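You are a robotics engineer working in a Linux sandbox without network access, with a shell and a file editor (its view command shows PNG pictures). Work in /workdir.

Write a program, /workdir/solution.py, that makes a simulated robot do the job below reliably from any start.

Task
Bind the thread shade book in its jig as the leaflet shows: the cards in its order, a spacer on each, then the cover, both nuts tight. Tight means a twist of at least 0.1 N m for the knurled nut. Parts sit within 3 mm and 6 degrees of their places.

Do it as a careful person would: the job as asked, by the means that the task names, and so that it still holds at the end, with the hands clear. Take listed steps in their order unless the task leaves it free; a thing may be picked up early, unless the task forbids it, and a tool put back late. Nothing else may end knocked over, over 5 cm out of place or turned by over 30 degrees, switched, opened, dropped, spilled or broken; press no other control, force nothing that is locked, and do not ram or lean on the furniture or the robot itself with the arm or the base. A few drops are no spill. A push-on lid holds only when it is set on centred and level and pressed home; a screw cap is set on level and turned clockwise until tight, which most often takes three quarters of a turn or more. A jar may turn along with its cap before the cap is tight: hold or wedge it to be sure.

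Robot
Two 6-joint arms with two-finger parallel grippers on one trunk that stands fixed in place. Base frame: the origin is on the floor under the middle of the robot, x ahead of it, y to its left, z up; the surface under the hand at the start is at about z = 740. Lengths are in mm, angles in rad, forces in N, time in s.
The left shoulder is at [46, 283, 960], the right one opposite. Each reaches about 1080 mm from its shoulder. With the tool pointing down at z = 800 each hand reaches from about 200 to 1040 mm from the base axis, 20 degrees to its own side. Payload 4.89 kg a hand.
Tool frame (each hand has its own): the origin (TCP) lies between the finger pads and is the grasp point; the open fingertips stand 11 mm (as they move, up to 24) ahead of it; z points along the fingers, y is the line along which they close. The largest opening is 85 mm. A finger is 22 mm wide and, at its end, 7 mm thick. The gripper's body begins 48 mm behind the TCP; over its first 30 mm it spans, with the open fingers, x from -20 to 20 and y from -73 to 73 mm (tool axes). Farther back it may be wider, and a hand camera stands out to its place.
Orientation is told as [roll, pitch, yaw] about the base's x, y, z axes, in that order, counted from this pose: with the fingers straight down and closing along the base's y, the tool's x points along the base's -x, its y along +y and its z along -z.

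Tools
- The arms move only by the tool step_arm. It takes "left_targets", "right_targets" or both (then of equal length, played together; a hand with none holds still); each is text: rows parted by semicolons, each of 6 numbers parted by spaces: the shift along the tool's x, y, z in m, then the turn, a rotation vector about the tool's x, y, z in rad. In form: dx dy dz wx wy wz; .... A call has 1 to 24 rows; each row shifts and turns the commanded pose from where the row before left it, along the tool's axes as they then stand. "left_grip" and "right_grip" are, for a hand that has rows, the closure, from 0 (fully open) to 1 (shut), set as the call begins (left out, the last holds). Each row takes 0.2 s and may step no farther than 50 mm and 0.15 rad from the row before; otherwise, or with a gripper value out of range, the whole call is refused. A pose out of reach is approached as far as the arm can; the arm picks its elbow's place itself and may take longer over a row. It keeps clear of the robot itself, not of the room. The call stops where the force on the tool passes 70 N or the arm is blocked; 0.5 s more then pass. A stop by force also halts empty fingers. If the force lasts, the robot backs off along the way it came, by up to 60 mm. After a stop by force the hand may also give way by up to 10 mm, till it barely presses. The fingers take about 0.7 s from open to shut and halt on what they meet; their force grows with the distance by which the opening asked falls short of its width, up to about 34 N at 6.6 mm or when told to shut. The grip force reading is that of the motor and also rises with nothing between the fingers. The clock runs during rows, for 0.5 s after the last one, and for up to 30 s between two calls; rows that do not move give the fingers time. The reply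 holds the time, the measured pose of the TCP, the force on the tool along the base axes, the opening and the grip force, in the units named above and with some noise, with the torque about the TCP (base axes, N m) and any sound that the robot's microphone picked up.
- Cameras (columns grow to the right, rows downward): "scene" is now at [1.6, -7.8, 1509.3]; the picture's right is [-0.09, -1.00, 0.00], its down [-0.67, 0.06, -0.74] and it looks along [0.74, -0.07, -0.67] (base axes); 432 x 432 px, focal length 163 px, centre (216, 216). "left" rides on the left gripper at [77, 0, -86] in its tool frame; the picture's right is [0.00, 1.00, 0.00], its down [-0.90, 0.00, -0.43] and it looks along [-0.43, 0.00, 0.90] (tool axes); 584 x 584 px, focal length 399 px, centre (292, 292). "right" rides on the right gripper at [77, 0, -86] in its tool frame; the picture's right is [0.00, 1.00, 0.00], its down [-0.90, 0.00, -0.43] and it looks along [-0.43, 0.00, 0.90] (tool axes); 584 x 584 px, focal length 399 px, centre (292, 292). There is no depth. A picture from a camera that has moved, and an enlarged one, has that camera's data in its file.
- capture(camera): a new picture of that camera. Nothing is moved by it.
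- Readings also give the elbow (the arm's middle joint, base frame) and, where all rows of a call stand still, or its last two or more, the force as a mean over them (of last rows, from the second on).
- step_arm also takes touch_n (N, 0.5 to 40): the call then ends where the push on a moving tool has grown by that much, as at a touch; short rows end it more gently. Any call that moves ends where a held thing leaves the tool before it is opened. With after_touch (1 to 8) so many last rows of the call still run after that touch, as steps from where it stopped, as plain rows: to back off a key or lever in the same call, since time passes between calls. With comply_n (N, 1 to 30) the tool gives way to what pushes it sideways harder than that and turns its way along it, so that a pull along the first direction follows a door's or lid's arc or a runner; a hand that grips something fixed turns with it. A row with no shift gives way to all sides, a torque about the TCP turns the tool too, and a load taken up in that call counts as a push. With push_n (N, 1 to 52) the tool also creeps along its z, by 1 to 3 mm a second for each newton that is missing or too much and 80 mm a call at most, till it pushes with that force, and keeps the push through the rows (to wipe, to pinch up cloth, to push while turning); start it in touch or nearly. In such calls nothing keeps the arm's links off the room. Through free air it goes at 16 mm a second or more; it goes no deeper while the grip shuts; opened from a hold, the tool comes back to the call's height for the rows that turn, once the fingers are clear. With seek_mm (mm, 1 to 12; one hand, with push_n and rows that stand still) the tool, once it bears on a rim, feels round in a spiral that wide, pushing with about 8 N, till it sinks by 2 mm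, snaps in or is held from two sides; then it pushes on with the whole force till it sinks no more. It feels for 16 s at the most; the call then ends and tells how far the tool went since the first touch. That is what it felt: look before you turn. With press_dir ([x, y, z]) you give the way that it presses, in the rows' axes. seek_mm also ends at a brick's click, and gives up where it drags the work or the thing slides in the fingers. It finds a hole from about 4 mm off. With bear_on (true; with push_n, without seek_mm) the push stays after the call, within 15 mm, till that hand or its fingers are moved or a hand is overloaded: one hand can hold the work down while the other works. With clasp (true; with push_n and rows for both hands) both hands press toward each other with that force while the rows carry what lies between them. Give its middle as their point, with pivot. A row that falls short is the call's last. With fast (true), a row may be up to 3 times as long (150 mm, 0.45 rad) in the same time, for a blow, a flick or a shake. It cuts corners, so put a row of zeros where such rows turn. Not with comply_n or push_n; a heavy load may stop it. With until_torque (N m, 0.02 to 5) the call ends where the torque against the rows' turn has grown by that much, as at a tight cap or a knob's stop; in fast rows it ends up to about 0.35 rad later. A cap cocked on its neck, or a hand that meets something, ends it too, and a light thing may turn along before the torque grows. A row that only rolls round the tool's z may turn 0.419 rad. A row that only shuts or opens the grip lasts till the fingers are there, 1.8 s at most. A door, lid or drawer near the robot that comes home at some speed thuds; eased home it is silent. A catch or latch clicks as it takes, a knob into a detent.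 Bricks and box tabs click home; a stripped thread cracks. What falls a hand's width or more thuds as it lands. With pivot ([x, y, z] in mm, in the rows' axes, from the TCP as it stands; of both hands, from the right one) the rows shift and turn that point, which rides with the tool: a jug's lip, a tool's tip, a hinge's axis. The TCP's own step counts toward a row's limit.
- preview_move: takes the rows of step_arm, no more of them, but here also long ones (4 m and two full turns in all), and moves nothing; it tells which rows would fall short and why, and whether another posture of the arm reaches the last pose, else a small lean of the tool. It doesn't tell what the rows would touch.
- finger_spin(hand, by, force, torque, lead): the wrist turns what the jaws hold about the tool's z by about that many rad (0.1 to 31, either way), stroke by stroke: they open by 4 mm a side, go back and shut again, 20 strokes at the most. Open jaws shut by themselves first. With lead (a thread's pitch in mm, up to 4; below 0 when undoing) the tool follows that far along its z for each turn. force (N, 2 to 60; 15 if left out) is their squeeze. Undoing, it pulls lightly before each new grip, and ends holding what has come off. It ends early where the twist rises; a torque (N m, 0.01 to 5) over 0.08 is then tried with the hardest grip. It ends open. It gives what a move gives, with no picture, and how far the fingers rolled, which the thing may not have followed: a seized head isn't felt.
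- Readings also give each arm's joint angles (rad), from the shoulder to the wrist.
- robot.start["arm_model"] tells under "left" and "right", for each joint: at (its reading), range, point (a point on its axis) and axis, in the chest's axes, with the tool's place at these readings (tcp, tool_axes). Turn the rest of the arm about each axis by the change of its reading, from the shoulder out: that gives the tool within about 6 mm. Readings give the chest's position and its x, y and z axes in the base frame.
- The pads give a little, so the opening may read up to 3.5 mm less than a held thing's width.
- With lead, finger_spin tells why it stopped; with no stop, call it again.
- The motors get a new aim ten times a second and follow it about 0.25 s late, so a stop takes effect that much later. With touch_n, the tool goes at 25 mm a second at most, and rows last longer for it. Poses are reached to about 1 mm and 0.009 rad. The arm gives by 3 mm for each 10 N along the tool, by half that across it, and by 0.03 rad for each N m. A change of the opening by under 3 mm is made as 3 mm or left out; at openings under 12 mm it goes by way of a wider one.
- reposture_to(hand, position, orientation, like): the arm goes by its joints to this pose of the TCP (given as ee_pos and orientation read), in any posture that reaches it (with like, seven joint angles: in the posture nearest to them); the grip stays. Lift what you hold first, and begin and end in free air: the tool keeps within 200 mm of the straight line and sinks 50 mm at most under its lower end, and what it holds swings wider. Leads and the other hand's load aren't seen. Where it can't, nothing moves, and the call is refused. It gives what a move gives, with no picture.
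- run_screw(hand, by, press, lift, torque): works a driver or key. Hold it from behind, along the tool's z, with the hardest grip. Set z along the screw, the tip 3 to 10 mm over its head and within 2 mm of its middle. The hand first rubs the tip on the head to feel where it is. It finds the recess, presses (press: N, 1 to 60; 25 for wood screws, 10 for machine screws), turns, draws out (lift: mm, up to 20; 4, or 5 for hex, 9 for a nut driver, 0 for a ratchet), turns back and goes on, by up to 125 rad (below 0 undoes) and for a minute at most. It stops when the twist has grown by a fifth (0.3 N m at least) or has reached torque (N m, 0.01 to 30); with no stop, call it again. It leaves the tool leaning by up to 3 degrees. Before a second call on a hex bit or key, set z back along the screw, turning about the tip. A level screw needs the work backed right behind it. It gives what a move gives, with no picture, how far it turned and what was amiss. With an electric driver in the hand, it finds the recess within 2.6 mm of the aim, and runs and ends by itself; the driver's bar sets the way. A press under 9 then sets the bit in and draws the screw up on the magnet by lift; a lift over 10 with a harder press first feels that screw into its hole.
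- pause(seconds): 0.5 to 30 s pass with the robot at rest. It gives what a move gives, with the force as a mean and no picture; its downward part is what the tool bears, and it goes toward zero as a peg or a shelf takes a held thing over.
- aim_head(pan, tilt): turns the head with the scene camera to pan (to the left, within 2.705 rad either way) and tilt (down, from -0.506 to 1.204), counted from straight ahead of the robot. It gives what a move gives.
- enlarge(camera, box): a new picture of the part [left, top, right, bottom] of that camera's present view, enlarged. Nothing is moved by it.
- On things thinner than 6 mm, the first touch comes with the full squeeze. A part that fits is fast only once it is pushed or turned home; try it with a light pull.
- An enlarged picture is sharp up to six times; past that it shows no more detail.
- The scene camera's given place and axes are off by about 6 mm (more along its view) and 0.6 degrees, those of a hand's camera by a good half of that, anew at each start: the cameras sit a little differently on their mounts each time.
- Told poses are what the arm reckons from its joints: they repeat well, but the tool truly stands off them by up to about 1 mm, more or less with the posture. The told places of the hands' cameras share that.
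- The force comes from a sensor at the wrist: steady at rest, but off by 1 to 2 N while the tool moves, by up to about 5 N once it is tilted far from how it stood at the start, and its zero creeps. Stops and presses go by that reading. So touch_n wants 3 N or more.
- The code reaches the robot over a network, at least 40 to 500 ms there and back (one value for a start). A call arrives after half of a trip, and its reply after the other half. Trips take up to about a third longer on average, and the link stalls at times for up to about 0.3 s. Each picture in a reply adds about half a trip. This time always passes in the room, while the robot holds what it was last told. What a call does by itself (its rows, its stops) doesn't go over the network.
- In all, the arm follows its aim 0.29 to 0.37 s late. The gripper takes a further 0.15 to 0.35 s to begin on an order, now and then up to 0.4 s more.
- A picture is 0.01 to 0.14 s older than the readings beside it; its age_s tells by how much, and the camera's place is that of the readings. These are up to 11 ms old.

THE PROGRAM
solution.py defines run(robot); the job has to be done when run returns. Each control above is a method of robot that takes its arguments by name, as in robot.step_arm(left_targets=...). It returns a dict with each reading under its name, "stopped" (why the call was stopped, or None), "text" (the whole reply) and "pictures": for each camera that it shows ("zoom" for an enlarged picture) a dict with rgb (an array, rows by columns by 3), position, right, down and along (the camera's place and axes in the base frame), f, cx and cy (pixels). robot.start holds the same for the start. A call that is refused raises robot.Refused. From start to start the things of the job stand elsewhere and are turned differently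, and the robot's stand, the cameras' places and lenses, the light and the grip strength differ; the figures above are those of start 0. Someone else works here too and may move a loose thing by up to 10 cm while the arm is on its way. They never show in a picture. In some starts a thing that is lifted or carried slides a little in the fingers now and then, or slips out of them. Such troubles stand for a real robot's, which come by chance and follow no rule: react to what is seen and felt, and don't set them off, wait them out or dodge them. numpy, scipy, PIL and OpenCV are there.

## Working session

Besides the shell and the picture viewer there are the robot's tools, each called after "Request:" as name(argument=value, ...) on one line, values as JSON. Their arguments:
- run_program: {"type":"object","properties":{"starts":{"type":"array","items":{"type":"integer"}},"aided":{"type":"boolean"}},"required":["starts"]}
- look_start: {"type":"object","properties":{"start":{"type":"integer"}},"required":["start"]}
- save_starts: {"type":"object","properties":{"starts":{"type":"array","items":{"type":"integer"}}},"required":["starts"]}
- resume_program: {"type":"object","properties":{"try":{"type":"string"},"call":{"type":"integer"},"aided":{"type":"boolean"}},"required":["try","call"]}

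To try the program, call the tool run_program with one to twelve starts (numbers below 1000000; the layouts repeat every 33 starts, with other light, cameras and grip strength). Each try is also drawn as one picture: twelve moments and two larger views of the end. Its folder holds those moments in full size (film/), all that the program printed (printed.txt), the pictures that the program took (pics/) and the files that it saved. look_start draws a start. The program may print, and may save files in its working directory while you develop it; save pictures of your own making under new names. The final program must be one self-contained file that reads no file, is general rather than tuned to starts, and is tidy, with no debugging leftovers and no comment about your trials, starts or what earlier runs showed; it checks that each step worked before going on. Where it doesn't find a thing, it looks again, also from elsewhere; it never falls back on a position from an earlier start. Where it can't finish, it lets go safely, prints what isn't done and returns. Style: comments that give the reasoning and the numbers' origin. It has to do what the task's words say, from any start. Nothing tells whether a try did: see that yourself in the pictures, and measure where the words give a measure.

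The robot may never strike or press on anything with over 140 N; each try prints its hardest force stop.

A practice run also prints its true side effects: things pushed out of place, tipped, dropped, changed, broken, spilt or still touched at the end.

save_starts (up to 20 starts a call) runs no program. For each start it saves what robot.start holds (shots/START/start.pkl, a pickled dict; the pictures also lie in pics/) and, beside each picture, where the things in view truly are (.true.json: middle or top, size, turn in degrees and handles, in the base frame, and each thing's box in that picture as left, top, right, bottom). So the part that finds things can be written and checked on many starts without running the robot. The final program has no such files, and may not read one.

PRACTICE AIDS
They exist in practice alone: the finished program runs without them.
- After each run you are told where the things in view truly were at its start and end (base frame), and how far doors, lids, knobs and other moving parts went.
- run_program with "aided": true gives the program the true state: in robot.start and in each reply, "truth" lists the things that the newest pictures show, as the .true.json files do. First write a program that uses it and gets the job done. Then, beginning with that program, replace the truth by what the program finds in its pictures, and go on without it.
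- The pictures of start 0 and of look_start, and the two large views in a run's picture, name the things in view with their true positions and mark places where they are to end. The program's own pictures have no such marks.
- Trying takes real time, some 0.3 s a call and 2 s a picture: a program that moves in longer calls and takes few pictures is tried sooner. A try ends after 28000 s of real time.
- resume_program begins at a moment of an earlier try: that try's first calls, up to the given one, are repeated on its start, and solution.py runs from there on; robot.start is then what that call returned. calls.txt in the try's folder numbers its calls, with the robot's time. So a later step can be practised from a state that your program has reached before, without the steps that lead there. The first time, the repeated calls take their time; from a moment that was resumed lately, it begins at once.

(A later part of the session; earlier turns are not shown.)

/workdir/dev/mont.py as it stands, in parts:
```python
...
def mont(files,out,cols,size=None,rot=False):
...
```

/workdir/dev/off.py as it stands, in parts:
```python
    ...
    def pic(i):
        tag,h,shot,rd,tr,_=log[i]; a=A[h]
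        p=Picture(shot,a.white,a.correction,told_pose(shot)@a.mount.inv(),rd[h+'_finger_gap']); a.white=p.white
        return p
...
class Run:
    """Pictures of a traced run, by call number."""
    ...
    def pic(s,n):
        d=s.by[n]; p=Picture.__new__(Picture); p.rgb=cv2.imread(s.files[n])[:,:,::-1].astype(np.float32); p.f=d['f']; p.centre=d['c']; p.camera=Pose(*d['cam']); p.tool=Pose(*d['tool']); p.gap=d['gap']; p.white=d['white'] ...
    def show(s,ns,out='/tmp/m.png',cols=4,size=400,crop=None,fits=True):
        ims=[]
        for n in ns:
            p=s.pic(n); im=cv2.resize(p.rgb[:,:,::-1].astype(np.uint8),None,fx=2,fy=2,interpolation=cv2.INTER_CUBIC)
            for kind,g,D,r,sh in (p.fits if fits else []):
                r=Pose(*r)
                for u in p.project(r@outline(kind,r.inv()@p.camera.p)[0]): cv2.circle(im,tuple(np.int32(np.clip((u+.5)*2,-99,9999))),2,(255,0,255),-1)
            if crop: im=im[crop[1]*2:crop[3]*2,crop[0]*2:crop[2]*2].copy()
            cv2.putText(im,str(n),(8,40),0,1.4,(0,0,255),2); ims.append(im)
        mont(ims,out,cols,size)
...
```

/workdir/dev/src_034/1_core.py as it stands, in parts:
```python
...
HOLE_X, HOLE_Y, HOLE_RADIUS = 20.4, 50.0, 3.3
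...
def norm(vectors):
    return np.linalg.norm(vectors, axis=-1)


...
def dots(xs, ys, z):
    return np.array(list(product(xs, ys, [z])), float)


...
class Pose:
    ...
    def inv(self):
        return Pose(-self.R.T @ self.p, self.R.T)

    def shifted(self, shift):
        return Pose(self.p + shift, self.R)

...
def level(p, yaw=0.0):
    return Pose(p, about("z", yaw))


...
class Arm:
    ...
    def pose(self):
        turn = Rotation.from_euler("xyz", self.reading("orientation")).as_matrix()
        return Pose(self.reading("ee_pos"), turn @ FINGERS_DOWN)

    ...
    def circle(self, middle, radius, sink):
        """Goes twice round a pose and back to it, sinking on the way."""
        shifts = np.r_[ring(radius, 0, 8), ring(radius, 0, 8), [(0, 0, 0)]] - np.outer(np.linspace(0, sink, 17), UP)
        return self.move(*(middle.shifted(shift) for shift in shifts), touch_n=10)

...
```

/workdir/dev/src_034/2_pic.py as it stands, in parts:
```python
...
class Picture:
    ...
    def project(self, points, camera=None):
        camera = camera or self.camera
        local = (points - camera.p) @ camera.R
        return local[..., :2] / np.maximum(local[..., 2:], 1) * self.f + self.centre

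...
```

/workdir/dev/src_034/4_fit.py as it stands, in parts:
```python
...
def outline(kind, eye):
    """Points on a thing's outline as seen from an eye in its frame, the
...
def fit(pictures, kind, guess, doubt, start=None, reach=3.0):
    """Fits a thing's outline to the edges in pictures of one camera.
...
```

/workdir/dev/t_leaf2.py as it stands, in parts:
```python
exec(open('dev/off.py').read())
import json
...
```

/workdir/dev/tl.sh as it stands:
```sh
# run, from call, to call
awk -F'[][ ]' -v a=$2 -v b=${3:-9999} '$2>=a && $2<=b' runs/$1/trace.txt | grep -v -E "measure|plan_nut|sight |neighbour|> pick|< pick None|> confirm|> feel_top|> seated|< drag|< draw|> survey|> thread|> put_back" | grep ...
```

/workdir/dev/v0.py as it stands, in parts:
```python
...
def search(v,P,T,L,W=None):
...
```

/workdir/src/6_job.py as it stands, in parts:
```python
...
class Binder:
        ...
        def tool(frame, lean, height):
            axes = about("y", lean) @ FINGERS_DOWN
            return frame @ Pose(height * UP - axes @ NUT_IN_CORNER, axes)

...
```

```bash
cd /workdir; cat src/3_find.py; sed -n 1,162p src/4_fit.py
```

```text
# ---- Finding things by their colours ----------------------------------------

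def card_template(colour):
    blocks = np.r_[-72, BLOCK * np.arange(-2.5, 3), 72]
    return [(colour, True, dots((-26, 0), blocks, 4)),
            (colour, False, np.r_[dots([-33], blocks[::2], 4), dots((-22, -4), [-79], 4)]),
            (colour, False, np.r_[dots([8], blocks[1::2], 4), dots((-22, -4), [79], 4)]),
            ("pale", True, dots((14, 26), (-72, -60, -30, 0, 30, 60, 72), 2))]


# For each thing, groups of points in its frame that do or don't show a class.
# They lie 3 to 4 mm inside or outside its edges.
LENGTHWISE = np.linspace(-72, 72, 8)
ROUND_BOARD = np.r_[dots((-33, 33), LENGTHWISE[1::2], 3), dots((-20, 0, 20), (-79, 79), 3)]
TEMPLATES = {
    **{colour: card_template(colour) for colour in COLOURS},
    "cover": [("blue", True, np.r_[dots((-26.5, 14, 26), LENGTHWISE, 3), dots((-10, 5), (-72, 72), 3)]),
              ("blue", False, ROUND_BOARD),
              ("pink", True, ring(4.5, 3, 8) + (-1.5, 51, 0))],      # the stitched flower
    "spacer": [("buff", True, dots((-5.5, 5.5), LENGTHWISE, 3)),
               ("buff", False, dots([-11.5], LENGTHWISE, 3)),
               ("buff", False, dots([11.5], LENGTHWISE, 3)),
               ("buff", False, dots((-4, 4), (-79, 79), 3))],
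    "nut": [("yellow", True, ring(5.5, NUT_HEIGHT, 8)),
            ("yellow", False, ring(14, NUT_HEIGHT / 2)),
            ("yellow", False, ring(21, NUT_HEIGHT / 2))],
    "jig": [("blue", True, dots((-26, 0, 10), LENGTHWISE, 3)),
            ("blue", False, ROUND_BOARD),
            ("pale", True, np.r_[dots((-44, 44), LENGTHWISE, 0), dots((-30, 30), (-92, 92), 0)])],
}


def likeness(picture, kind, places, turns):
    """How well (0 to 1) the picture shows the thing at each of many poses.
    Hidden points count as half right."""
    total = 1
    for name, shown, points in TEMPLATES[kind]:
        pixels = picture.project(points @ turns.transpose(0, 2, 1) + places[:, None])
        seen = picture.sample(picture.free, pixels)
        hits = picture.sample(picture.classes[name], pixels)
        total = total * (seen * (hits if shown else 1 - hits) + (1 - seen) / 2).mean(1)
    return total


def shows_colour(picture, kind, pose, share=0.4):
    """Whether this share of what shows of a thing at a pose has its main colour."""
    name, _, points = TEMPLATES[kind][0]
    seen = (pose @ points)[picture.sees(pose @ points)]
    return len(seen) > 2 and picture.sample(picture.classes[name], picture.project(seen)).mean() > share


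def climb(picture, kind, pose, spread):
    """The best-fitting pose near a guess, and its likeness. Random poses are
    drawn round the best tenth so far; spread is given along the thing's axes."""
    random = np.random.default_rng(0)
    middle, spread = np.zeros(6), np.array(spread, float)
    for _ in range(6):
        steps = middle + spread * random.normal(size=(400, 6))
        scores = likeness(picture, kind, pose @ steps[:, :3], pose.R @ turn_of(steps[:, 3:]))
        best = np.argsort(scores)[-40:]
        middle, spread = steps[best].mean(0), 1.2 * steps[best].std(0)
    return pose.nudged(middle), scores[best].mean()


def detect(picture, kind, z):
    """The things of a kind that lie about level at height z: (likeness, pose),
    the best first."""
    name, _, points = TEMPLATES[kind][0]
    centre = points.mean(0)
    spots = dots(np.arange(568, 1130, 4), np.arange(-720, 720, 4), z + centre[2])
    pixels = picture.project(spots)
    spots = spots[picture.sample(picture.classes[name] * picture.free, pixels) > 0.5]
    if not len(spots):
        return []
    turn = {"nut": 0.1, "spacer": np.pi}.get(kind, 2 * np.pi)
    yaws = np.arange(-turn / 2, turn / 2, 0.12)
    scores = np.array([likeness(picture, kind, spots - R @ centre, np.tile(R, (len(spots), 1, 1)))
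                       for R in about("z", yaws[:, None])])
    yaws, scores = yaws[scores.argmax(0)], scores.max(0)
    found, spread = [], (3, 3, 0, 0, 0, 0) if kind == "nut" else (3, 4, 6, 0, 0, 0.05)
    while scores.max() > 0.3:
        best = scores.argmax()
        guess = level(spots[best], yaws[best]) @ Pose(-centre)
        # A long part looks much the same when it is shifted lengthwise, a card by one block.
        shifts = (0, -BLOCK, BLOCK) if kind in SHAPES else (0,)
        pose, score = max((climb(picture, kind, guess @ Pose((0, shift, 0)), spread) for shift in shifts),
                          key=lambda result: result[1])
        found.append((score, pose))
        reach = (15, 15) if kind == "nut" else (12, 110) if kind == "spacer" else (45, 110)
        scores[(abs(guess.inv() @ spots - centre)[:, :2] < reach).all(1)] = 0
    return sorted(found, key=lambda item: -item[0])


# ---- Measuring things by their edges ----------------------------------------
# A thing's walls are rows of x, y, the outward direction (two numbers), bottom,
# top and a flag for the walls of holes.

def wall(start, end, count, bottom, top):
    """A straight wall with the material on its left."""
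    start, end = np.array(start, float), np.array(end, float)
    along = unit(end - start)
    points = start + ((np.arange(count) + 0.5) / count)[:, None] * (end - start)
    return np.c_[points, np.tile([along[1], -along[0], bottom, top, 0], (count, 1))]


def round_wall(x, y, radius, count, top):
    """A round wall; with a radius below zero, that of a hole."""
    out = ring(1, 0, count)[:, :2]
    return np.c_[(x, y) + radius * out, out, np.tile([0, top, radius < 0], (count, 1))]


def part_walls(kind):
    width, thick, hole_x = SHAPES[kind]
    x, y = width / 2, HALF_LENGTH - 0.15
    bare = THREADS_X + 3 if kind in COLOURS else 1.5 - x    # where the bare ends begin
    walls = [wall((x, 2 - y), (x, y - 2), 20, 0, thick),
             wall((x - 1.5, y), (bare, y), 8, 0, thick), wall((bare, -y), (x - 1.5, -y), 8, 0, thick),
             *(round_wall(hole_x, end, -HOLE_RADIUS, 20, thick) for end in (-HOLE_Y, HOLE_Y))]
    if kind not in COLOURS:
        return np.vstack(walls + [wall((-x, y - 2), (-x, 2 - y), 20, 0, thick)])
    for middle in BLOCK * np.arange(-3.5, 4):
        low, high = middle - 8.15, middle + 8.15
        walls += [wall((THREADS_X, low), (THREADS_X, high), 2, thick, THREADS_TOP),
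                  wall((-x, high), (-x, low), 2, 0, THREADS_TOP),
                  wall((0, high), (-x, high), 1, thick, THREADS_TOP),
                  wall((-x, low), (0, low), 1, thick, THREADS_TOP)]
    return np.vstack(walls)


WALLS = {
    **{kind: part_walls(kind) for kind in SHAPES},
    "nut": round_wall(0, 0, NUT_RADIUS, 32, NUT_HEIGHT),
    # The back board's long sides, and its ends between the jig's corner brackets.
    "jig": np.vstack([wall((29 * s, -56 * s), (29 * s, 56 * s), 20, 1.7, 3.9) for s in (1, -1)]
                     + [wall((10 * s, 74.8 * s), (-10 * s, 74.8 * s), 8, 1.7, 3.9) for s in (1, -1)]),
}
TIPS = {"posts": (-1, 1), "right post": (-1,), "left post": (1,)}      # the signs of their y


def post_outline(eye, bottom, ends=(-1, 1)):
    """The posts' flanks from a height up, and the far side of their tips,
    which are chamfered down to a radius of 1.5 mm over the last 2 mm."""
    points, along = [], []
    for foot in dots([HOLE_X], HOLE_Y * np.array(ends), 0):
        sight = (foot - eye) * (1, 1, 0) / (eye[2] - POST_HEIGHT)
        for angle in np.linspace(-np.pi / 2, np.pi / 2, 9):
            out = about("z", angle) @ unit(sight)
            rims = [POST_RADIUS * out + (POST_HEIGHT - 2) * UP, 1.5 * out + POST_HEIGHT * UP]
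            points.append(foot + max(rims, key=lambda rim: rim @ out + rim[2] * (sight @ out)))
            along.append(np.cross(UP, out))
        for side, z in product((1, -1), np.linspace(bottom, POST_HEIGHT - 3, 6)):
            points.append(foot + side * POST_RADIUS * unit(np.cross(UP, sight)) + z * UP)
            along.append(UP)
    return np.array(points), np.array(along), np.ones(len(points), bool)


def outline(kind, eye):
    """Points on a thing's outline as seen from an eye in its frame, the
    outline's direction there, and whether they belong to a hole or post.

    A wall that faces the eye ends at its bottom edge, any other at its top
    edge. Where much of a facing wall shows, its two edges are easily mixed up,
    so it is left out.
    """
    if kind in TIPS:
        return post_outline(eye, POST_HEIGHT - 6, TIPS[kind])
    x, y, out_x, out_y, bottom, top, key = WALLS[kind].T
    shown = ((eye[0] - x) * out_x + (eye[1] - y) * out_y) / max(eye[2], 1) * (top - bottom)
    lines = np.c_[x, y, np.where(shown > 0, bottom, top)], np.c_[-out_y, out_x, 0 * x], key > 0
    if kind == "jig":
        return [np.concatenate(pair) for pair in zip(lines, post_outline(eye, 8))]
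    return [line[shown < 0.6] for line in lines]


def find_edges(picture, points, along, reach):
    """Looks up to reach mm to either side of outline points for the picture's
    edge. Returns its pixels, its normals, and where one was found."""
    pixels = picture.project(points)
    tangent = unit(picture.project(points + 0.1 * along) - pixels)
    normal = tangent[:, ::-1] * (1, -1)
    reach = np.clip(reach * picture.f / norm(points - picture.camera.p), 1.5, 20)[:, None]
    offsets = np.arange(-reach.max() - 3, reach.max() + 3, 0.5)
    lines = pixels[:, None] + offsets[:, None] * normal[:, None]
    profile = sum(picture.sample(picture.rgb, lines + k * tangent[:, None]) for k in (-1, 0, 1)) / 3
    slope = 2 * norm(gaussian_filter1d(profile, 1.5, axis=1, order=1))      # grey levels a pixel
    peak = (slope >= np.roll(slope, 1, 1)) & (slope >= np.roll(slope, -1, 1)) & (slope > 2.5)
    merit = (peak * np.sqrt(slope) * np.exp(-(offsets / reach) ** 2) * (abs(offsets) <= reach)
             * (picture.sample(picture.free, lines) > 0.9))
    best, rows = merit.argmax(1).clip(1, len(offsets) - 2), np.arange(len(points))
    before, at, after = (slope[rows, best + k] for k in (-1, 0, 1))
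    offset = offsets[best] + 0.25 * (before - after) / np.minimum(before - 2 * at + after, -1e-6)
    return pixels + offset[:, None] * normal, normal, merit[rows, best] > 0


Fit = namedtuple("Fit", "pose share correction")


def fit(pictures, kind, guess, doubt, start=None, reach=3.0):
    """Fits a thing's outline to the edges in pictures of one camera.

    doubt is the guess's standard deviation along and about its own axes; with
    six more numbers, the camera's place on its mount is fitted too. The share
    tells how much of the visible outline lies within a pixel of an edge; holes
    or posts make up half of it.
    """
    steps = np.zeros(len(doubt)) if start is None else start    # in units of doubt

    def state(steps):
        change = np.r_[steps * doubt, np.zeros(12 - len(doubt))]
        return guess.nudged(change[:6]), Pose().nudged(change[6:])

    def misses(steps):
        pose, correction = state(steps)
        return np.concatenate([((picture.project(pose @ points, picture.camera @ correction) - edge)
                                * normal).sum(1) for picture, points, edge, normal in matches])

    def cost(steps):
        miss = misses(steps)
        return np.r_[np.sign(miss) * np.sqrt(np.log1p((miss / soft) ** 2)) * soft / 0.3, steps]

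    for reach in np.geomspace(reach, 0.7, 5):
        pose, correction = state(steps)
        matches, keys, visible = [], [], []
        for picture in pictures:
            seen = copy(picture)
            seen.camera = picture.camera @ correction
            points, along, key = outline(kind, pose.inv() @ seen.camera.p)
            edge, normal, found = find_edges(seen, pose @ points, along @ pose.R.T, reach)
            matches.append((picture, points[found], edge[found], normal[found]))
            keys += list(key[found])
            visible += list(key[seen.sees(pose @ points) | found])
        soft = reach        # misses over this many pixels count less and less
        steps = least_squares(cost, steps, max_nfev=6).x
    met = np.array(keys, bool)[abs(misses(steps)) < 1]
    shares = [(met == flag).sum() / max(visible.count(flag), 8) for flag in set(key)]
    pose, correction = state(steps)
    return Fit(pose, np.mean(shares), correction)


def measure(picture, kind, guess, doubt, tries=25):
    """The best fit round a guess. It starts from the guess, then from where
    the colours put the thing, then at random, till one explains the edges."""
    doubt, random = np.array(doubt), np.random.default_rng(0)
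    best = fit([picture], kind, guess, doubt, reach=2)
    for attempt in range(tries):
        if best.share > 0.88:
            break
        start = random.normal(size=6)
        if attempt == 0:
            step = guess.inv() @ climb(picture, kind, guess, 1.5 * doubt)[0]
            start = np.r_[step.p, vector_of(step.R)] / np.maximum(doubt, 1e-6)
        best = max(best, fit([picture], kind, guess, doubt, start), key=lambda result: result.share)
    return best
```

```bash
cd /workdir; echo 2022; sh dev/tl.sh 036_start2022 522 590 130| head -44; echo 2020; sh dev/tl.sh 036_start2020 149 250 130 | head -40
```

```text
2022
[522 874] < seated True
[522 874] < add None
[522 874] > add purple
[522 874] > draw_nearer purple <960.3,-83.2,759.0 y0.120 t0.00> 30
[524 879] < confirm <960.4,-83.0,759.0 y0.118 t0.00>
[530 892] < confirm <930.3,-85.8,759.0 y0.119 t0.00>
[533 896] < pick (R,<9.8,0.0,24.5 y-1.573 t2.655>,<930.3,-85.8,759.0 y0.119 t0.00>,True)
[534 898]    r (888.6,-45.1,820.9) F (0.1,0.5,-1.5) gap 50.1 ST 5 (right hand): the held thing left the tool; the commanded 
[534 898] < thread False
[534 898] < put_back False
[539 906]    r (832.6,85.9,797.6) F (0.3,0.2,0.4) gap 0.0 ST 8  touch
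[541 908] < feel_top 771.32
[543 909] < seated False
[559 946] < survey None {spacer:(<877.0,-314.0,759.0 y0.528 t0.00>) cover:(<769.9,320.1,759.0 y-0.025 t0.00>) purple:(<930.6,-85.2
[563 958] < confirm <931.0,-84.6,759.0 y0.119 t0.00>
[566 962] < pick (R,<10.2,0.0,24.1 y-1.573 t2.653>,<931.0,-84.6,759.0 y0.119 t0.00>,True)
[572 970]    r (812.3,59.6,805.5) F (-0.5,1.3,-2.0) gap 58.0 ST 3  touch
[577 974]    r (811.9,60.0,804.1) F (-0.1,1.3,-1.9) gap 58.0 ST 3  touch
[582 978]    r (811.4,61.4,802.2) F (-0.2,0.7,-1.8) gap 58.0 ST 3  touch
[590 986]    r (812.5,62.1,807.1) F (0.5,1.3,-0.6) gap 58.0 ST 3  touch
2020
[149 339]   INJECT held thing (810.9,-9.8,816.2)
[149 339] < thread False
[149 339] < put_back False
[154 348]    l (831.5,-19.1,781.7) F (0.1,0.9,0.9) gap 0.0 ST 8  touch
[156 351] < feel_top 756.86
[158 353] < seated False
[174 401] < survey None {spacer:(<945.7,-430.0,759.0 y0.54 t0.00>,<989.8,-405.8,759.0 y0.55 t0.00>,<1033.8,-381.8,759.0 y0.55 t0.0
[178 415] < confirm <774.7,15.4,759.0 y0.379 t0.00>
[180 419]    l (768.4,31.3,777.9) F (-1.4,1.5,1.9) gap 64.3 ST 4  touch
[199 470] < survey None {spacer:(<989.7,-405.8,759.0 y0.53 t0.00>,<945.9,-429.9,759.0 y0.54 t0.00>,<901.9,-453.9,759.0 y0.53 t0.00
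[203 487] < confirm <773.8,14.7,755.4 y0.372 t0.30>
[205 492] < confirm <773.8,14.4,755.9 y0.372 t0.31>
[207 498]    l (767.9,30.7,778.6) F (-1.7,1.0,1.0) gap 63.7 ST 11  touch
[209 500] > drag L yellow <773.8,14.4,755.9 y0.372 t0.31> -25
[211 506]    l (773.3,14.0,785.1) F (-0.4,0.3,1.0) gap 0.0 ST 8  touch
[216 513] < confirm <773.7,14.6,755.5 y0.372 t0.298>
[218 520]    l (766.7,32.0,778.2) F (-0.5,0.7,0.6) gap 64.3 ST 11  touch
[220 522] > drag L yellow <773.7,14.6,755.5 y0.372 t0.298> -25
[222 528]    l (773.8,14.5,785.2) F (-0.5,0.8,1.3) gap 0.0 ST 8  touch
[227 535] < confirm <773.9,14.8,755.7 y0.371 t0.294>
[229 542]    l (767.3,31.8,778.4) F (-0.7,0.9,0.0) gap 64.3 ST 11  touch
[231 543] > drag L yellow <773.9,14.8,755.7 y0.371 t0.294> -25
[233 549]    l (773.8,14.8,785.4) F (-0.3,0.1,1.0) gap 0.0 ST 8  touch
[238 556] < confirm <774.0,14.8,755.7 y0.371 t0.297>
[240 563]    l (767.5,31.4,778.3) F (-2.0,1.2,1.4) gap 64.0 ST 11  touch
[242 565] > drag L yellow <774.0,14.8,755.7 y0.371 t0.297> -25
[244 570]    l (773.7,15.0,785.3) F (-0.1,0.6,1.2) gap 0.0 ST 8  touch
[249 578] < confirm <773.8,15.0,755.7 y0.371 t0.296>
```

```bash
cd /workdir; echo 2018; sh dev/tl.sh 036_start2018 62 80 130; grep -E "^\[(7[0-9]) " runs/036_start2018/trace.txt | grep measure | head -3 | cut -c1-140;  sh dev/tl.sh 036_start2018 100 200 330 | grep -E "survey|add|confirm" ; echo 2026; sh dev/tl.sh 036_start2026 87 135 330 | grep -E "survey|add|confirm|INJ"; echo 2023;  sh dev/tl.sh 036_start2023 83 135 330 | grep -E "survey|add|confirm|INJ"; echo 2029;  sh dev/tl.sh 036_start2029 195 240 330 | grep -E "survey|add|confirm|INJ"; echo 2019; sh dev/tl.sh 036_start2019 117 160 330 | grep -E "survey|add|confirm|INJ"
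```

```text
2018
[63 153]   INJECT held thing (810.9,69.9,817.2)
[63 153] < thread False
[63 153] < put_back False
[68 162]    r (831.5,85.7,779.9) F (-0.4,-0.3,1.4) gap 0.0 ST 7  touch
[70 165] < feel_top 753.55
[72 166] < seated True
[72 166] < add None
[72 166] > add spacer
[74 171] < confirm <713.4,-322.4,759.0 y0.199 t0.00>
[77 176] < pick (R,<11.2,0.0,20.3 y-1.569 t2.967>,<713.4,-322.4,759.0 y0.199 t0.00>,True)
[80 182]   INJECT held thing (807.1,-21.0,823.2)
[80 182] < thread False
[80 182] < put_back False
[72 166]   measure pic72 red <806.4,77.3,753.4 y0.097 t0.007> sh 0.99 d [-5.1 -3.1 -0.3] [ -5.  -6. 117.]
[74 171]   measure pic74 spacer <713.4,-322.4,759.5 y0.199 t0.005> sh 0.97 d [ 2.2 -1.3  0.5] [-4.  3.  1.]
[105 245] < survey None {spacer:(<856.0,-292.5,759.0 y0.20 t0.00>,<907.9,-281.8,759.0 y0.21 t0.00>,<809.6,-301.7,759.0 y0.20 t0.00>,<762.8,-308.6,759.0 y0.21 t0.00>,<780.2,-76.6,759.0 y0.074 t0.00>) cover:(<860.3,336.3,759.0 y0.167 t0.00>) yellow:(<949.4,350.1,759.0 y0.165 t0.00>) green:(<775.5,-112.3,760.8 y0.153 t0.036>) blue:
[109 257] < confirm <762.1,-311.7,759.0 y0.20 t0.00>
[131 296] < add None
[131 296] > add yellow
[134 304] < confirm <951.4,352.2,759.0 y0.166 t0.00>
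[154 335] < add None
[154 335] > add spacer
[157 343] < confirm None
[173 390] < survey None {spacer:(<855.7,-292.8,759.0 y0.21 t0.00>,<904.8,-282.4,759.0 y0.21 t0.00>,<812.2,-298.4,759.0 y0.21 t0.00>,<775.2,-82.2,759.0 y0.069 t0.00>) cover:(<860.0,336.6,759.0 y0.167 t0.00>) green:(<771.9,-113.8,771.7 y0.161 t0.173>) blue:(<766.4,321.0,759.0 y0.167 t0.00>) purple:(<957.4,-86.5,759.0 y0.153 t0.00>
[177 402] < confirm <777.2,-82.0,763.0 y0.081 t0.024>
[196 434] < add None
[196 434] > add green
2026
[87 206]   INJECT held thing (814.1,54.7,824.2)
[112 268] < survey None {spacer:(<910.3,-322.7,759.0 y-0.441 t0.00>,<865.9,-299.0,759.0 y-0.443 t0.00>,<820.6,-277.6,759.0 y-0.441 t0.00>,<775.4,-256.1,759.0 y-0.440 t0.00>,<805.8,30.5,759.0 y-0.139 t0.00>) cover:(<770.0,393.1,759.0 y0.175 t0.00>) yellow:(<864.1,409.3,759.0 y0.176 t0.00>) green:(<734.1,-33.5,759.0 y-0.079 t0.00>
[116 282] < confirm <773.9,-258.6,759.0 y-0.442 t0.00>
2023
[83 170]   INJECT held thing (800.5,-60.6,821.5)
[108 228] < survey None {spacer:(<870.6,-436.4,759.0 y-0.324 t0.00>,<823.0,-420.5,759.0 y-0.324 t0.00>,<775.4,-404.5,759.0 y-0.324 t0.00>,<727.7,-385.8,759.0 y-0.325 t0.00>,<787.0,-90.0,759.0 y-0.14 t0.00>) cover:(<776.7,224.7,759.0 y-0.094 t0.00>) yellow:(<871.6,215.8,759.0 y-0.096 t0.00>) green:(<671.4,-188.4,759.0 y0.125 t0.0
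[112 239] < confirm <728.0,-386.9,759.0 y-0.324 t0.00>
[132 267] < add None
[132 267] > add yellow
[135 274] < confirm <870.8,215.0,759.0 y-0.095 t0.00>
2029
[195 453]   INJECT held thing (819.0,6.6,821.0)
[220 517] < survey None {spacer:(<861.6,-316.7,759.0 y0.461 t0.00>,<773.3,-360.8,759.0 y0.459 t0.00>,<817.7,-336.4,759.0 y0.463 t0.00>,<805.4,-36.9,759.0 y0.15 t0.00>) cover:(<779.7,338.0,759.0 y-0.07 t0.00>) green:(<763.5,-104.1,759.0 y-0.033 t0.00>) blue:(<685.2,338.5,759.0 y-0.06 t0.00>) purple:(<954.0,-108.7,759.0 y-0.035 t0
[224 529] < confirm <773.7,-360.1,759.0 y0.461 t0.00>
2019
[117 256]   INJECT held thing (758.7,-148.3,822.4)
[142 311] < survey None {spacer:(<881.0,-304.7,759.0 y0.252 t0.00>,<830.0,-315.9,759.0 y0.252 t0.00>,<730.1,-339.3,759.0 y0.252 t0.00>,<778.7,-326.8,759.0 y0.253 t0.00>) cover:(<844.9,331.9,759.0 y-0.059 t0.00>) yellow:(<937.7,324.3,759.0 y-0.060 t0.00>) green:(<750.2,-104.1,759.0 y0.041 t0.00>) blue:(<748.9,337.7,759.0 y-0.060 
[146 322] < confirm <731.2,-338.4,759.0 y0.253 t0.00>
```

```bash
cd /workdir; awk -F'[][ ]' '($2>=512 && $2<=522) || ($2>=541 && $2<=543) || ($2>=563 && $2<=620)' runs/036_start2022/trace.txt | grep -E "measure|sight|thread|seated|STOP|feel" | cut -c1-150 | head -40; echo; for f in runs/0[12]*/trace.txt runs/03[0-6]*/trace.txt; do grep -B3 "held thing left" $f | grep -v INJ | awk -v f=$f '/> thread|> set_nut|> rest_nut|> put_back/{k=$4" "$6; if($4=="set_nut"||$4=="rest_nut")k=$4} /held thing left/{match($0,/row [0-9]+/); print substr(f,6,13),$1,k,$5,substr($0,RSTART,RLENGTH); k="?"}'; done | head -70
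```

```text
[513 862] < thread True
[515 866] > seated R spacer <832.5,61.2,840.0 y-1.584 t2.792>
[515 866] > feel_top R 771.57
[518 871]    step_arm r (833.40,86.40,797.40) F (0.70,-0.20,0.70) gap 0.00 STOP stopped in row 7 (right hand): the force on the tool changed by as muc
[520 873] < feel_top 771.08
[522 874]   sight R pic522 <812.1,80.0,748.9 y-0.031 t0.000> 
[522 874]   measure pic522 spacer <830.3,79.7,769.3 y0.002 t0.004> sh 0.92 d [-2.1  0.2 -0.6] [-4.  2. 34.]
[522 874] < seated True
[541 908] < feel_top 771.32
[543 909]   sight R pic543 <812.6,80.1,748.5 y-0.036 t0.000> 
[543 909]   measure pic543 purple <810.2,79.8,769.9 y0.001 t0.016> sh 0.85 d [-2.4 -0.5 -2.6] [ -6. -14.  36.]
[543 909] < seated False
[563 958]   measure pic563 purple <931.0,-84.6,759.0 y0.119 t0.008> sh 0.95 d [ 0.4  0.6 -0. ] [-2. -7.  1.]
[566 962] > thread R purple <10.2,0.0,24.1 y-1.573 t2.653>
[568 965]   measure pic568 purple <812.4,80.8,803.7 y-0.033 t0.004> sh 0.93 d [-0.2  0.3  0.1] [-1.  5.  1.]
[572 970]    step_arm r (812.30,59.60,805.50) F (-0.50,1.30,-2.00) gap 58.00 STOP stopped in row 3 (right hand): the force on the tool changed by as m
[573 970]   measure pic573 purple <813.1,80.5,789.6 y-0.032 t0.017> sh 0.92 d [0.2 0.2 0.4] [15. -5.  1.]
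[575 971]   measure pic575 purple <812.7,80.2,801.7 y-0.032 t0.010> sh 0.90 d [ 0.3 -0.1 -0.6] [ 0. -2. -0.]
[577 974]    step_arm r (811.90,60.00,804.10) F (-0.10,1.30,-1.90) gap 58.00 STOP stopped in row 3 (right hand): the force on the tool changed by as m
[578 974]   measure pic578 purple <812.7,80.4,788.6 y-0.034 t0.091> sh 0.94 d [-0.  -0.2  1.3] [91. -8. -2.]
[580 975]   measure pic580 purple <812.5,80.1,806.1 y-0.034 t0.093> sh 0.93 d [0.1 0.2 0.4] [-1.  0. -0.]
[582 978]    step_arm r (811.40,61.40,802.20) F (-0.20,0.70,-1.80) gap 58.00 STOP stopped in row 3 (right hand): the force on the tool changed by as m
[583 978]   measure pic583 purple <812.4,80.8,786.4 y-0.036 t0.093> sh 0.99 d [0.2 0.3 1. ] [87.  7. -3.]
[585 980]   measure pic585 purple <812.8,80.2,806.8 y-0.046 t0.087> sh 0.98 d [-0.4 -0.2  0. ] [ 1. -6.  1.]
[590 986]    step_arm r (812.50,62.10,807.10) F (0.50,1.30,-0.60) gap 58.00 STOP stopped in row 3 (right hand): the force on the tool changed by as mu
[591 986]   measure pic591 purple <813.3,79.8,789.4 y-0.044 t0.007> sh 1.00 d [ 0.2 -0.1 -0.2] [-2.  7. -1.]
[592 988] < thread False
[594 993]    step_arm r (933.30,-105.30,783.40) F (-0.30,0.80,-0.80) gap 58.00 STOP stopped in row 7 (right hand): the force on the tool changed by as
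[598 997]   measure pic598 purple <931.1,-84.2,759.0 y0.119 t0.005> sh 0.94 d [ 0.2  0.3 -0. ] [-4. -3. -0.]
[601 1001] > thread R purple <9.1,0.0,24.3 y-1.570 t2.651>
[603 1004]   measure pic603 purple <813.1,80.7,802.8 y-0.034 t0.006> sh 0.91 d [ 0.   0.1 -0.3] [-2. -3.  2.]
[608 1011]    step_arm r (811.70,60.60,797.80) F (-0.20,1.80,-0.60) gap 58.00 STOP stopped in row 3 (right hand): the force on the tool changed by as 
[609 1011]   measure pic609 purple <812.5,80.7,782.8 y-0.032 t0.141> sh 0.93 d [0.2 0.2 2.1] [125.  -1.  -1.]
[611 1013]   measure pic611 purple <812.5,80.6,808.1 y-0.033 t0.132> sh 0.93 d [ 0.1 -0.1 -0.1] [ 2. -1. -2.]
[616 1019]    step_arm r (812.30,62.80,806.10) F (0.00,0.50,-1.80) gap 58.00 STOP stopped in row 3 (right hand): the force on the tool changed by as m
[617 1019]   measure pic617 purple <813.4,80.7,789.3 y-0.041 t0.053> sh 0.97 d [0.2 0.2 1. ] [49.  3. -1.]
[619 1020]   measure pic619 purple <812.4,80.7,804.5 y-0.041 t0.054> sh 0.97 d [-0.5  0.1 -0.3] [ 2. -5.  1.]

019_start37/t [159 thread green (740.80,24.20,822.70) row 5
019_start94/t [372  (827.00,110.40,800.50) row 1
020_start114/ [331 rest_nut (812.00,-18.20,824.20) row 6
020_start117/ [421 rest_nut (811.90,25.10,826.70) row 6
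020_start127/ [86 thread spacer (830.00,112.90,804.30) row 3
021_start101/ [147 thread green (800.00,-52.30,821.50) row 5
021_start101/ [227 thread blue (870.80,89.00,823.50) row 2
021_start105/ [143 thread green (810.60,70.90,820.20) row 10
021_start106/ [161 thread green (810.80,-29.70,822.10) row 10
021_start106/ [186 ? (804.50,-30.70,836.30) row 3
021_start117/ [83 thread spacer (746.20,-189.40,824.40) row 11
024_start101/ [326 set_nut (773.10,357.20,850.10) row 9
024_start148/ [233 thread purple (880.40,-32.40,820.80) row 7
028_start143/ [24  (799.70,-439.80,765.20) row 3
028_start143/ [34 ? (806.30,-440.20,766.20) row 3
031_start178/ [356  (802.40,115.90,843.70) row 1
031_start187/ [360 rest_nut (654.20,309.70,850.40) row 5
032_start199/ [403 set_nut (690.90,260.20,850.00) row 5
032_start216/ [235 thread purple (880.10,-102.80,817.20) row 5
034_start1984 [233 thread purple (810.50,162.80,809.80) row 1
034_start1994 [121 thread yellow (921.40,201.60,819.20) row 5
034_start1995 [332 set_nut (830.50,21.10,836.10) row 6
034_start1995 [345 set_nut (738.80,256.30,849.70) row 6
034_start1995 [375 set_nut (829.70,43.00,849.60) row 14
035_start2021 [206 thread spacer (856.70,-241.10,822.10) row 5
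035_start2024 [402  (812.50,187.10,820.30) row 6
035_start2045 [298 thread spacer (913.80,-81.20,828.20) row 13
036_start2019 [204  (907.00,275.60,784.10) row 1
036_start2022 [534 thread purple (888.60,-45.10,820.90) row 5
036_start2032 [523  (865.40,-69.70,821.60) row 4
```

```bash
cd /workdir; grep "sight R" runs/036_start2022/trace.txt | awk '{print $1,$6,$7,$9}' | tr '\n' ';' | cut -c1-1500; echo; cat > /tmp/s.py <<'E'
import re,glob,numpy as np
np.set_printoptions(precision=3,suppress=True,linewidth=200)
W=[];S=[]
for f in sorted(glob.glob('runs/0[23]*/trace.txt')):
    t=open(f).read(); 
    for a in 'LR':
        v=np.array([[float(x) for x in m] for m in re.findall(r'sight %s pic(\d+) <([-\d.]+),([-\d.]+),([-\d.]+) y([-\d.]+)'%a,t)])
        if len(v)>2: d=v[:,1:]-v[0,1:]; W.append((abs(d[:,3]).max(),np.hypot(d[:,0],d[:,1]).max(),abs(d[:,2]).max(),abs(v[0,4]),abs(v[:,4]).max(),f[5:18],a))
    L=t.split('\n')
    for i,l in enumerate(L):
        if '< seated True' in l:
            m=re.search(r'measure pic\d+ (\w+) .* sh ([\d.]+) d \[(.*?)\] \[(.*?)\]',L[i-1])
            if m:
                d=np.array(m[3].split(),float); r=np.array(m[4].split(),float)/1e3; hx=0 if m[1]=='spacer' else 20.4
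                e=max(np.hypot(d[0]-r[2]*s*50,d[1]+r[2]*hx) for s in(1,-1)); S.append((e,m[1],m[2],f[5:18],l[:6],d,r[2]))
W.sort(reverse=True)
for w in W[:12]: print(np.array(w[:5]),w[5:])
print(len(W),np.percentile(np.array([w[:5] for w in W]),[50,90,97],axis=0))
S.sort(key=lambda s:-s[0]); print(len(S),np.percentile([s[0] for s in S],[50,90,99]))
for s in S[:14]: print(round(s[0],1),*s[1:])
E
python3 /tmp/s.py
```

```text
[32 <810.9,80.6,749.3 y0.003 ;[74 <811.1,80.3,749.2 y0.001 ;[96 <811.0,80.6,749.4 y0.001 ;[171 <811.8,80.5,749.4 y-0.013 ;[211 <812.4,80.2,749.1 y-0.015 ;[318 <811.4,80.2,749.1 y0.002 ;[335 <812.3,79.8,748.6 y-0.014 ;[400 <812.3,79.7,749.0 y-0.016 ;[441 <812.3,79.7,749.0 y-0.016 same;[522 <812.1,80.0,748.9 y-0.031 ;[543 <812.6,80.1,748.5 y-0.036 ;

[0.039 1.772 0.8   0.003 0.036] ('036_start2022', 'R')
[0.029 1.221 0.5   0.003 0.032] ('036_start2032', 'R')
[0.02  1.14  1.3   0.015 0.035] ('036_start2019', 'R')
[0.014 1.789 0.5   0.004 0.01 ] ('021_start111/', 'R')
[0.013 0.583 0.8   0.009 0.013] ('034_start1995', 'R')
[0.013 1.476 1.    0.005 0.018] ('021_start104/', 'R')
[0.012 1.769 0.5   0.001 0.011] ('021_start130/', 'R')
[0.012 1.    0.5   0.017 0.018] ('035_start2038', 'L')
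[0.012 0.5   0.8   0.023 0.023] ('031_start166/', 'L')
[0.011 1.6   0.7   0.003 0.014] ('035_start2013', 'R')
[0.011 1.131 0.5   0.    0.011] ('032_start214/', 'R')
[0.011 1.082 0.8   0.009 0.009] ('034_start1985', 'R')
184 [[0.004 0.851 0.6   0.007 0.01 ]
 [0.01  1.221 1.1   0.016 0.019]
 [0.013 1.544 1.2   0.021 0.026]]
963 [0.682 0.986 1.565]
11.0 red 0.99 036_start2018 [72 16 [-5.1 -3.1 -0.3] 0.117
3.8 spacer 0.92 036_start2022 [522 8 [-2.1  0.2 -0.6] 0.034
2.6 spacer 0.97 036_start2022 [400 6 [-1.6  0.8 -0.3] 0.018
2.6 spacer 1.00 036_start2019 [163 3 [ 1.4 -0.4 -1.1] -0.023
2.5 spacer 0.94 036_start2022 [211 4 [-1.3  1.   1.3] 0.019
2.2 spacer 0.95 036_start2032 [141 2 [ 0.9  0.2 -0.1] -0.026
1.8 spacer 0.94 035_start2021 [310 6 [ 0.5 -1.7  1. ] 0.0
1.6 spacer 0.91 031_start185/ [231 5 [-0.5  1.5  0.4] -0.003
1.6 spacer 1.00 034_start1989 [284 4 [ 0.5 -1.3 -2.3] -0.009
1.6 spacer 0.91 024_start136/ [182 3 [-0.6  1.4  1.8] 0.002
1.6 spacer 0.89 031_start178/ [231 4 [0.5 1.4 1. ] -0.004
1.6 spacer 0.94 020_start100/ [221 3 [-0.3  1.5  2.7] -0.002
1.5 spacer 0.81 024_start137/ [224 4 [ 0.9 -0.3  0. ] -0.012
1.5 spacer 0.96 036_start2032 [582 1 [ 0.3 -0.4 -1.7] -0.022
```

```bash
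cd /workdir; cat > /tmp/v.py <<'E'
exec(open('dev/off.py').read())
ims=[]
for run,n in (('036_start2022',96),('036_start2022',211),('036_start2022',522),('036_start2032',141)):
    r=Run(run); p=r.pic(n); J=level((811,80,749),0)
    f=fit([p],'posts',J,np.array([.5,.5,.2,0,0,.005]),reach=1.5); print(n,f.pose.p,f.pose.yaw,f.share,p.tool.p)
    for e in (-1,1):
        at=J@(HOLE_X,50*e,38); u=p.project(at); k=22; S=300; s=S/2
        M=np.array([[s/k,0,s-u[0]*s/k],[0,s/k,s-u[1]*s/k]])
        im=cv2.warpAffine(p.rgb[:,:,::-1].astype(np.uint8),M,(S,S),flags=cv2.INTER_CUBIC)
        for q in p.project(f.pose@outline('posts',f.pose.inv()@p.camera.p)[0]): cv2.circle(im,tuple(np.int32(M@np.r_[q,1])),2,(255,0,255),-1)
        cv2.putText(im,f'{n} {e}',(5,20),0,.6,(0,0,255),2); ims.append(im)
mont(ims,'/tmp/m.png',4,300)
E
python3 /tmp/v.py; sh dev/tl.sh 036_start2022 162 212 120 | head -30
```

```text
96 [811.83  80.17 748.56] -0.01520657256710977 0.9761904761904762 [832.   66.2 839.5]
211 [811.28  80.23 749.43] 0.006978670967328693 0.8809523809523809 [832.2  65.7 840. ]
522 [810.44  79.48 748.97] 0.0009277948274684135 0.9761904761904762 [831.6  60.4 839.5]
141 [810.3   79.17 749.18] 0.022797117349819086 0.9047619047619048 [831.2  65.1 839.7]
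[162 306]   INJECT held thing (788.0,-197.7,822.3)
[162 306] < thread False
[162 306] < put_back False
[167 315]    r (831.6,87.1,785.1) F (0.3,0.3,1.7) gap 0.0 ST 8  touch
[169 317] < feel_top 758.73
[171 319] < seated False
[187 358] < survey None {spacer:(<877.3,-313.9,759.0 y0.528 t0.00>,<790.6,-364.6,759.0 y0.528 t0.00>,<774.1,-260.6,759.0
[191 369] < confirm <771.9,-262.1,750.1 y0.411 t0.148>
[194 377] < pick (R,<11.3,0.0,20.8 y-1.573 t2.965>,<771.9,-262.1,750.1 y0.411 t0.148>,True)
[199 385]    r (832.4,65.6,799.0) F (-0.1,-0.3,0.9) gap 16.8 ST 5  touch
[202 390]    r (832.6,64.4,796.5) F (-0.5,0.3,-0.4) gap 16.8 ST 2  touch
[202 390] < thread True
[207 398]    r (832.1,87.1,788.1) F (-0.3,0.5,1.1) gap 0.0 ST 7  touch
[209 401] < feel_top 761.73
[211 402] < seated True
[211 402] < add None
[211 402] > add green
```

View /tmp/m.png

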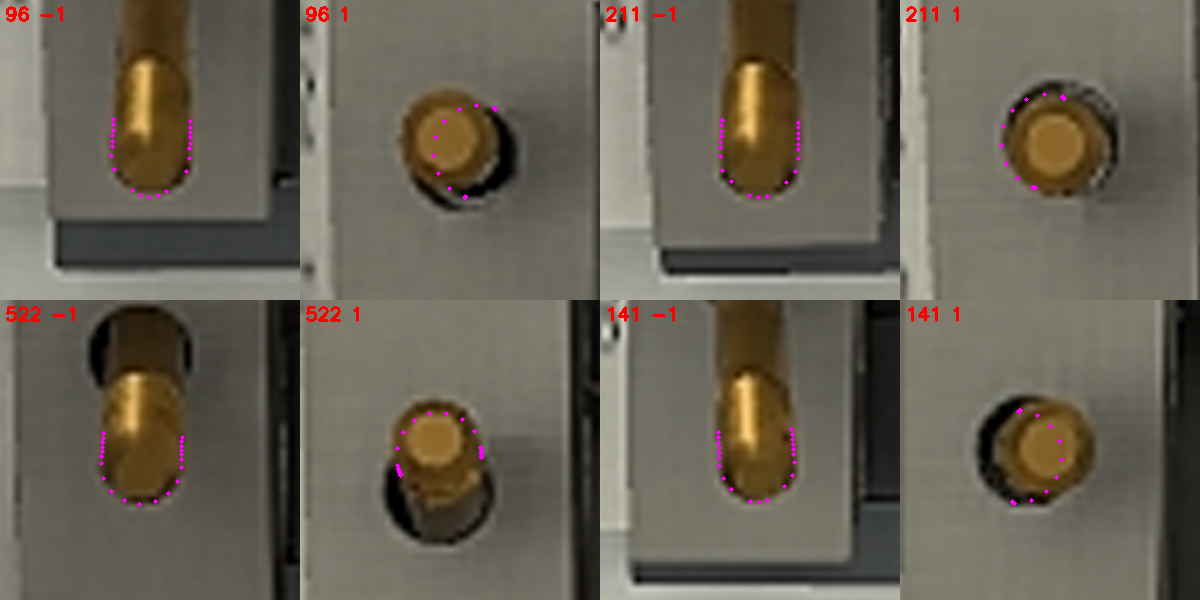

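```bash
cd /workdir; cat > dev/t_sight.py <<'E'
exec(open('dev/off.py').read())
from multiprocessing import Pool
def one(d):
    t=open(d+'/trace.txt').read(); out=[]
    try: r=Run(d)
    except Exception: return []
    for a in 'LR':
        v=np.array([[float(x) for x in m] for m in re.findall(r'sight %s pic(\d+) <([-\d.]+),([-\d.]+),([-\d.]+) y([-\d.]+)'%a,t.split('> fasten')[0])])
        if len(v)<4: continue
        J=level(np.median(v[:5,1:4],0),v[0,4]); rng=np.random.default_rng(0)
        for n in v[:12,0].astype(int):
            p=r.pic(n); eye=J.inv()@p.camera.p
            sl=min(np.hypot(eye[0]-HOLE_X,eye[1]-e*HOLE_Y)/(eye[2]-41) for e in(1,-1)); far='right post' if eye[1]>0 else 'left post'
            for k in range(2):
                G=J.shifted(np.r_[rng.normal(size=2)*.5,0]); row=[sl]
                for which in ('posts',far):
                    f=fit([p],which,G,np.array([.5,.5,.2,0,0,.005]),reach=1.5)
                    e=J.inv()@(f.pose@dots([HOLE_X],(-50,50),0))-dots([HOLE_X],(-50,50),0)
                    row+=[f.share,f.pose.yaw-J.yaw,norm(e[:,:2]).max()]
                out.append(row)
    return out
with Pool(4) as P: A=np.array(sum(P.map(one,sorted(glob.glob('runs/03[456]_*'))),[]))
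for lo,hi in ((0,.05),(.05,.1),(.1,.14),(.14,.2),(.2,.3),(.3,9)):
    B=A[(A[:,0]>=lo)&(A[:,0]<hi)]
    if len(B): print(lo,hi,len(B),'both: yaw',np.percentile(abs(B[:,2]),[50,90,100])*1e3,'err',np.percentile(B[:,3],[50,90,100]),'| far: ok',(B[:,4]>.85).mean().round(2),'yaw',np.percentile(abs(B[:,5]),[50,90,100])*1e3,'err',np.percentile(B[:,6],[50,90,100]))
E
nproc; time timeout 400 python3 dev/t_sight.py
```

```text
2
0 0.05 120 both: yaw [ 4.78 13.2  23.77] err [0.85 1.56 2.4 ] | far: ok 0.84 yaw [1.67 3.88 7.58] err [0.51 1.01 2.44]
0.05 0.1 14 both: yaw [ 7.78 15.38 16.46] err [1.23 2.32 2.59] | far: ok 0.43 yaw [3.12 6.35 7.83] err [1.11 2.05 2.08]
0.1 0.14 100 both: yaw [ 2.87 10.11 21.17] err [0.71 1.81 2.61] | far: ok 0.67 yaw [1.92 4.13 5.74] err [0.54 1.33 1.9 ]
0.14 0.2 248 both: yaw [ 1.43  6.45 23.72] err [0.34 0.93 2.01] | far: ok 0.92 yaw [1.59 4.05 6.8 ] err [0.38 0.9  2.63]
0.2 0.3 350 both: yaw [ 1.37  5.57 29.93] err [0.32 0.84 2.5 ] | far: ok 0.87 yaw [1.7  4.13 7.4 ] err [0.37 0.81 2.65]
0.3 9 4 both: yaw [0.96 1.41 1.42] err [0.45 0.61 0.62] | far: ok 1.0 yaw [1.54 3.92 4.79] err [0.46 0.71 0.72]
real	1m3.749s
user	2m0.508s
sys	0m0.706s
```

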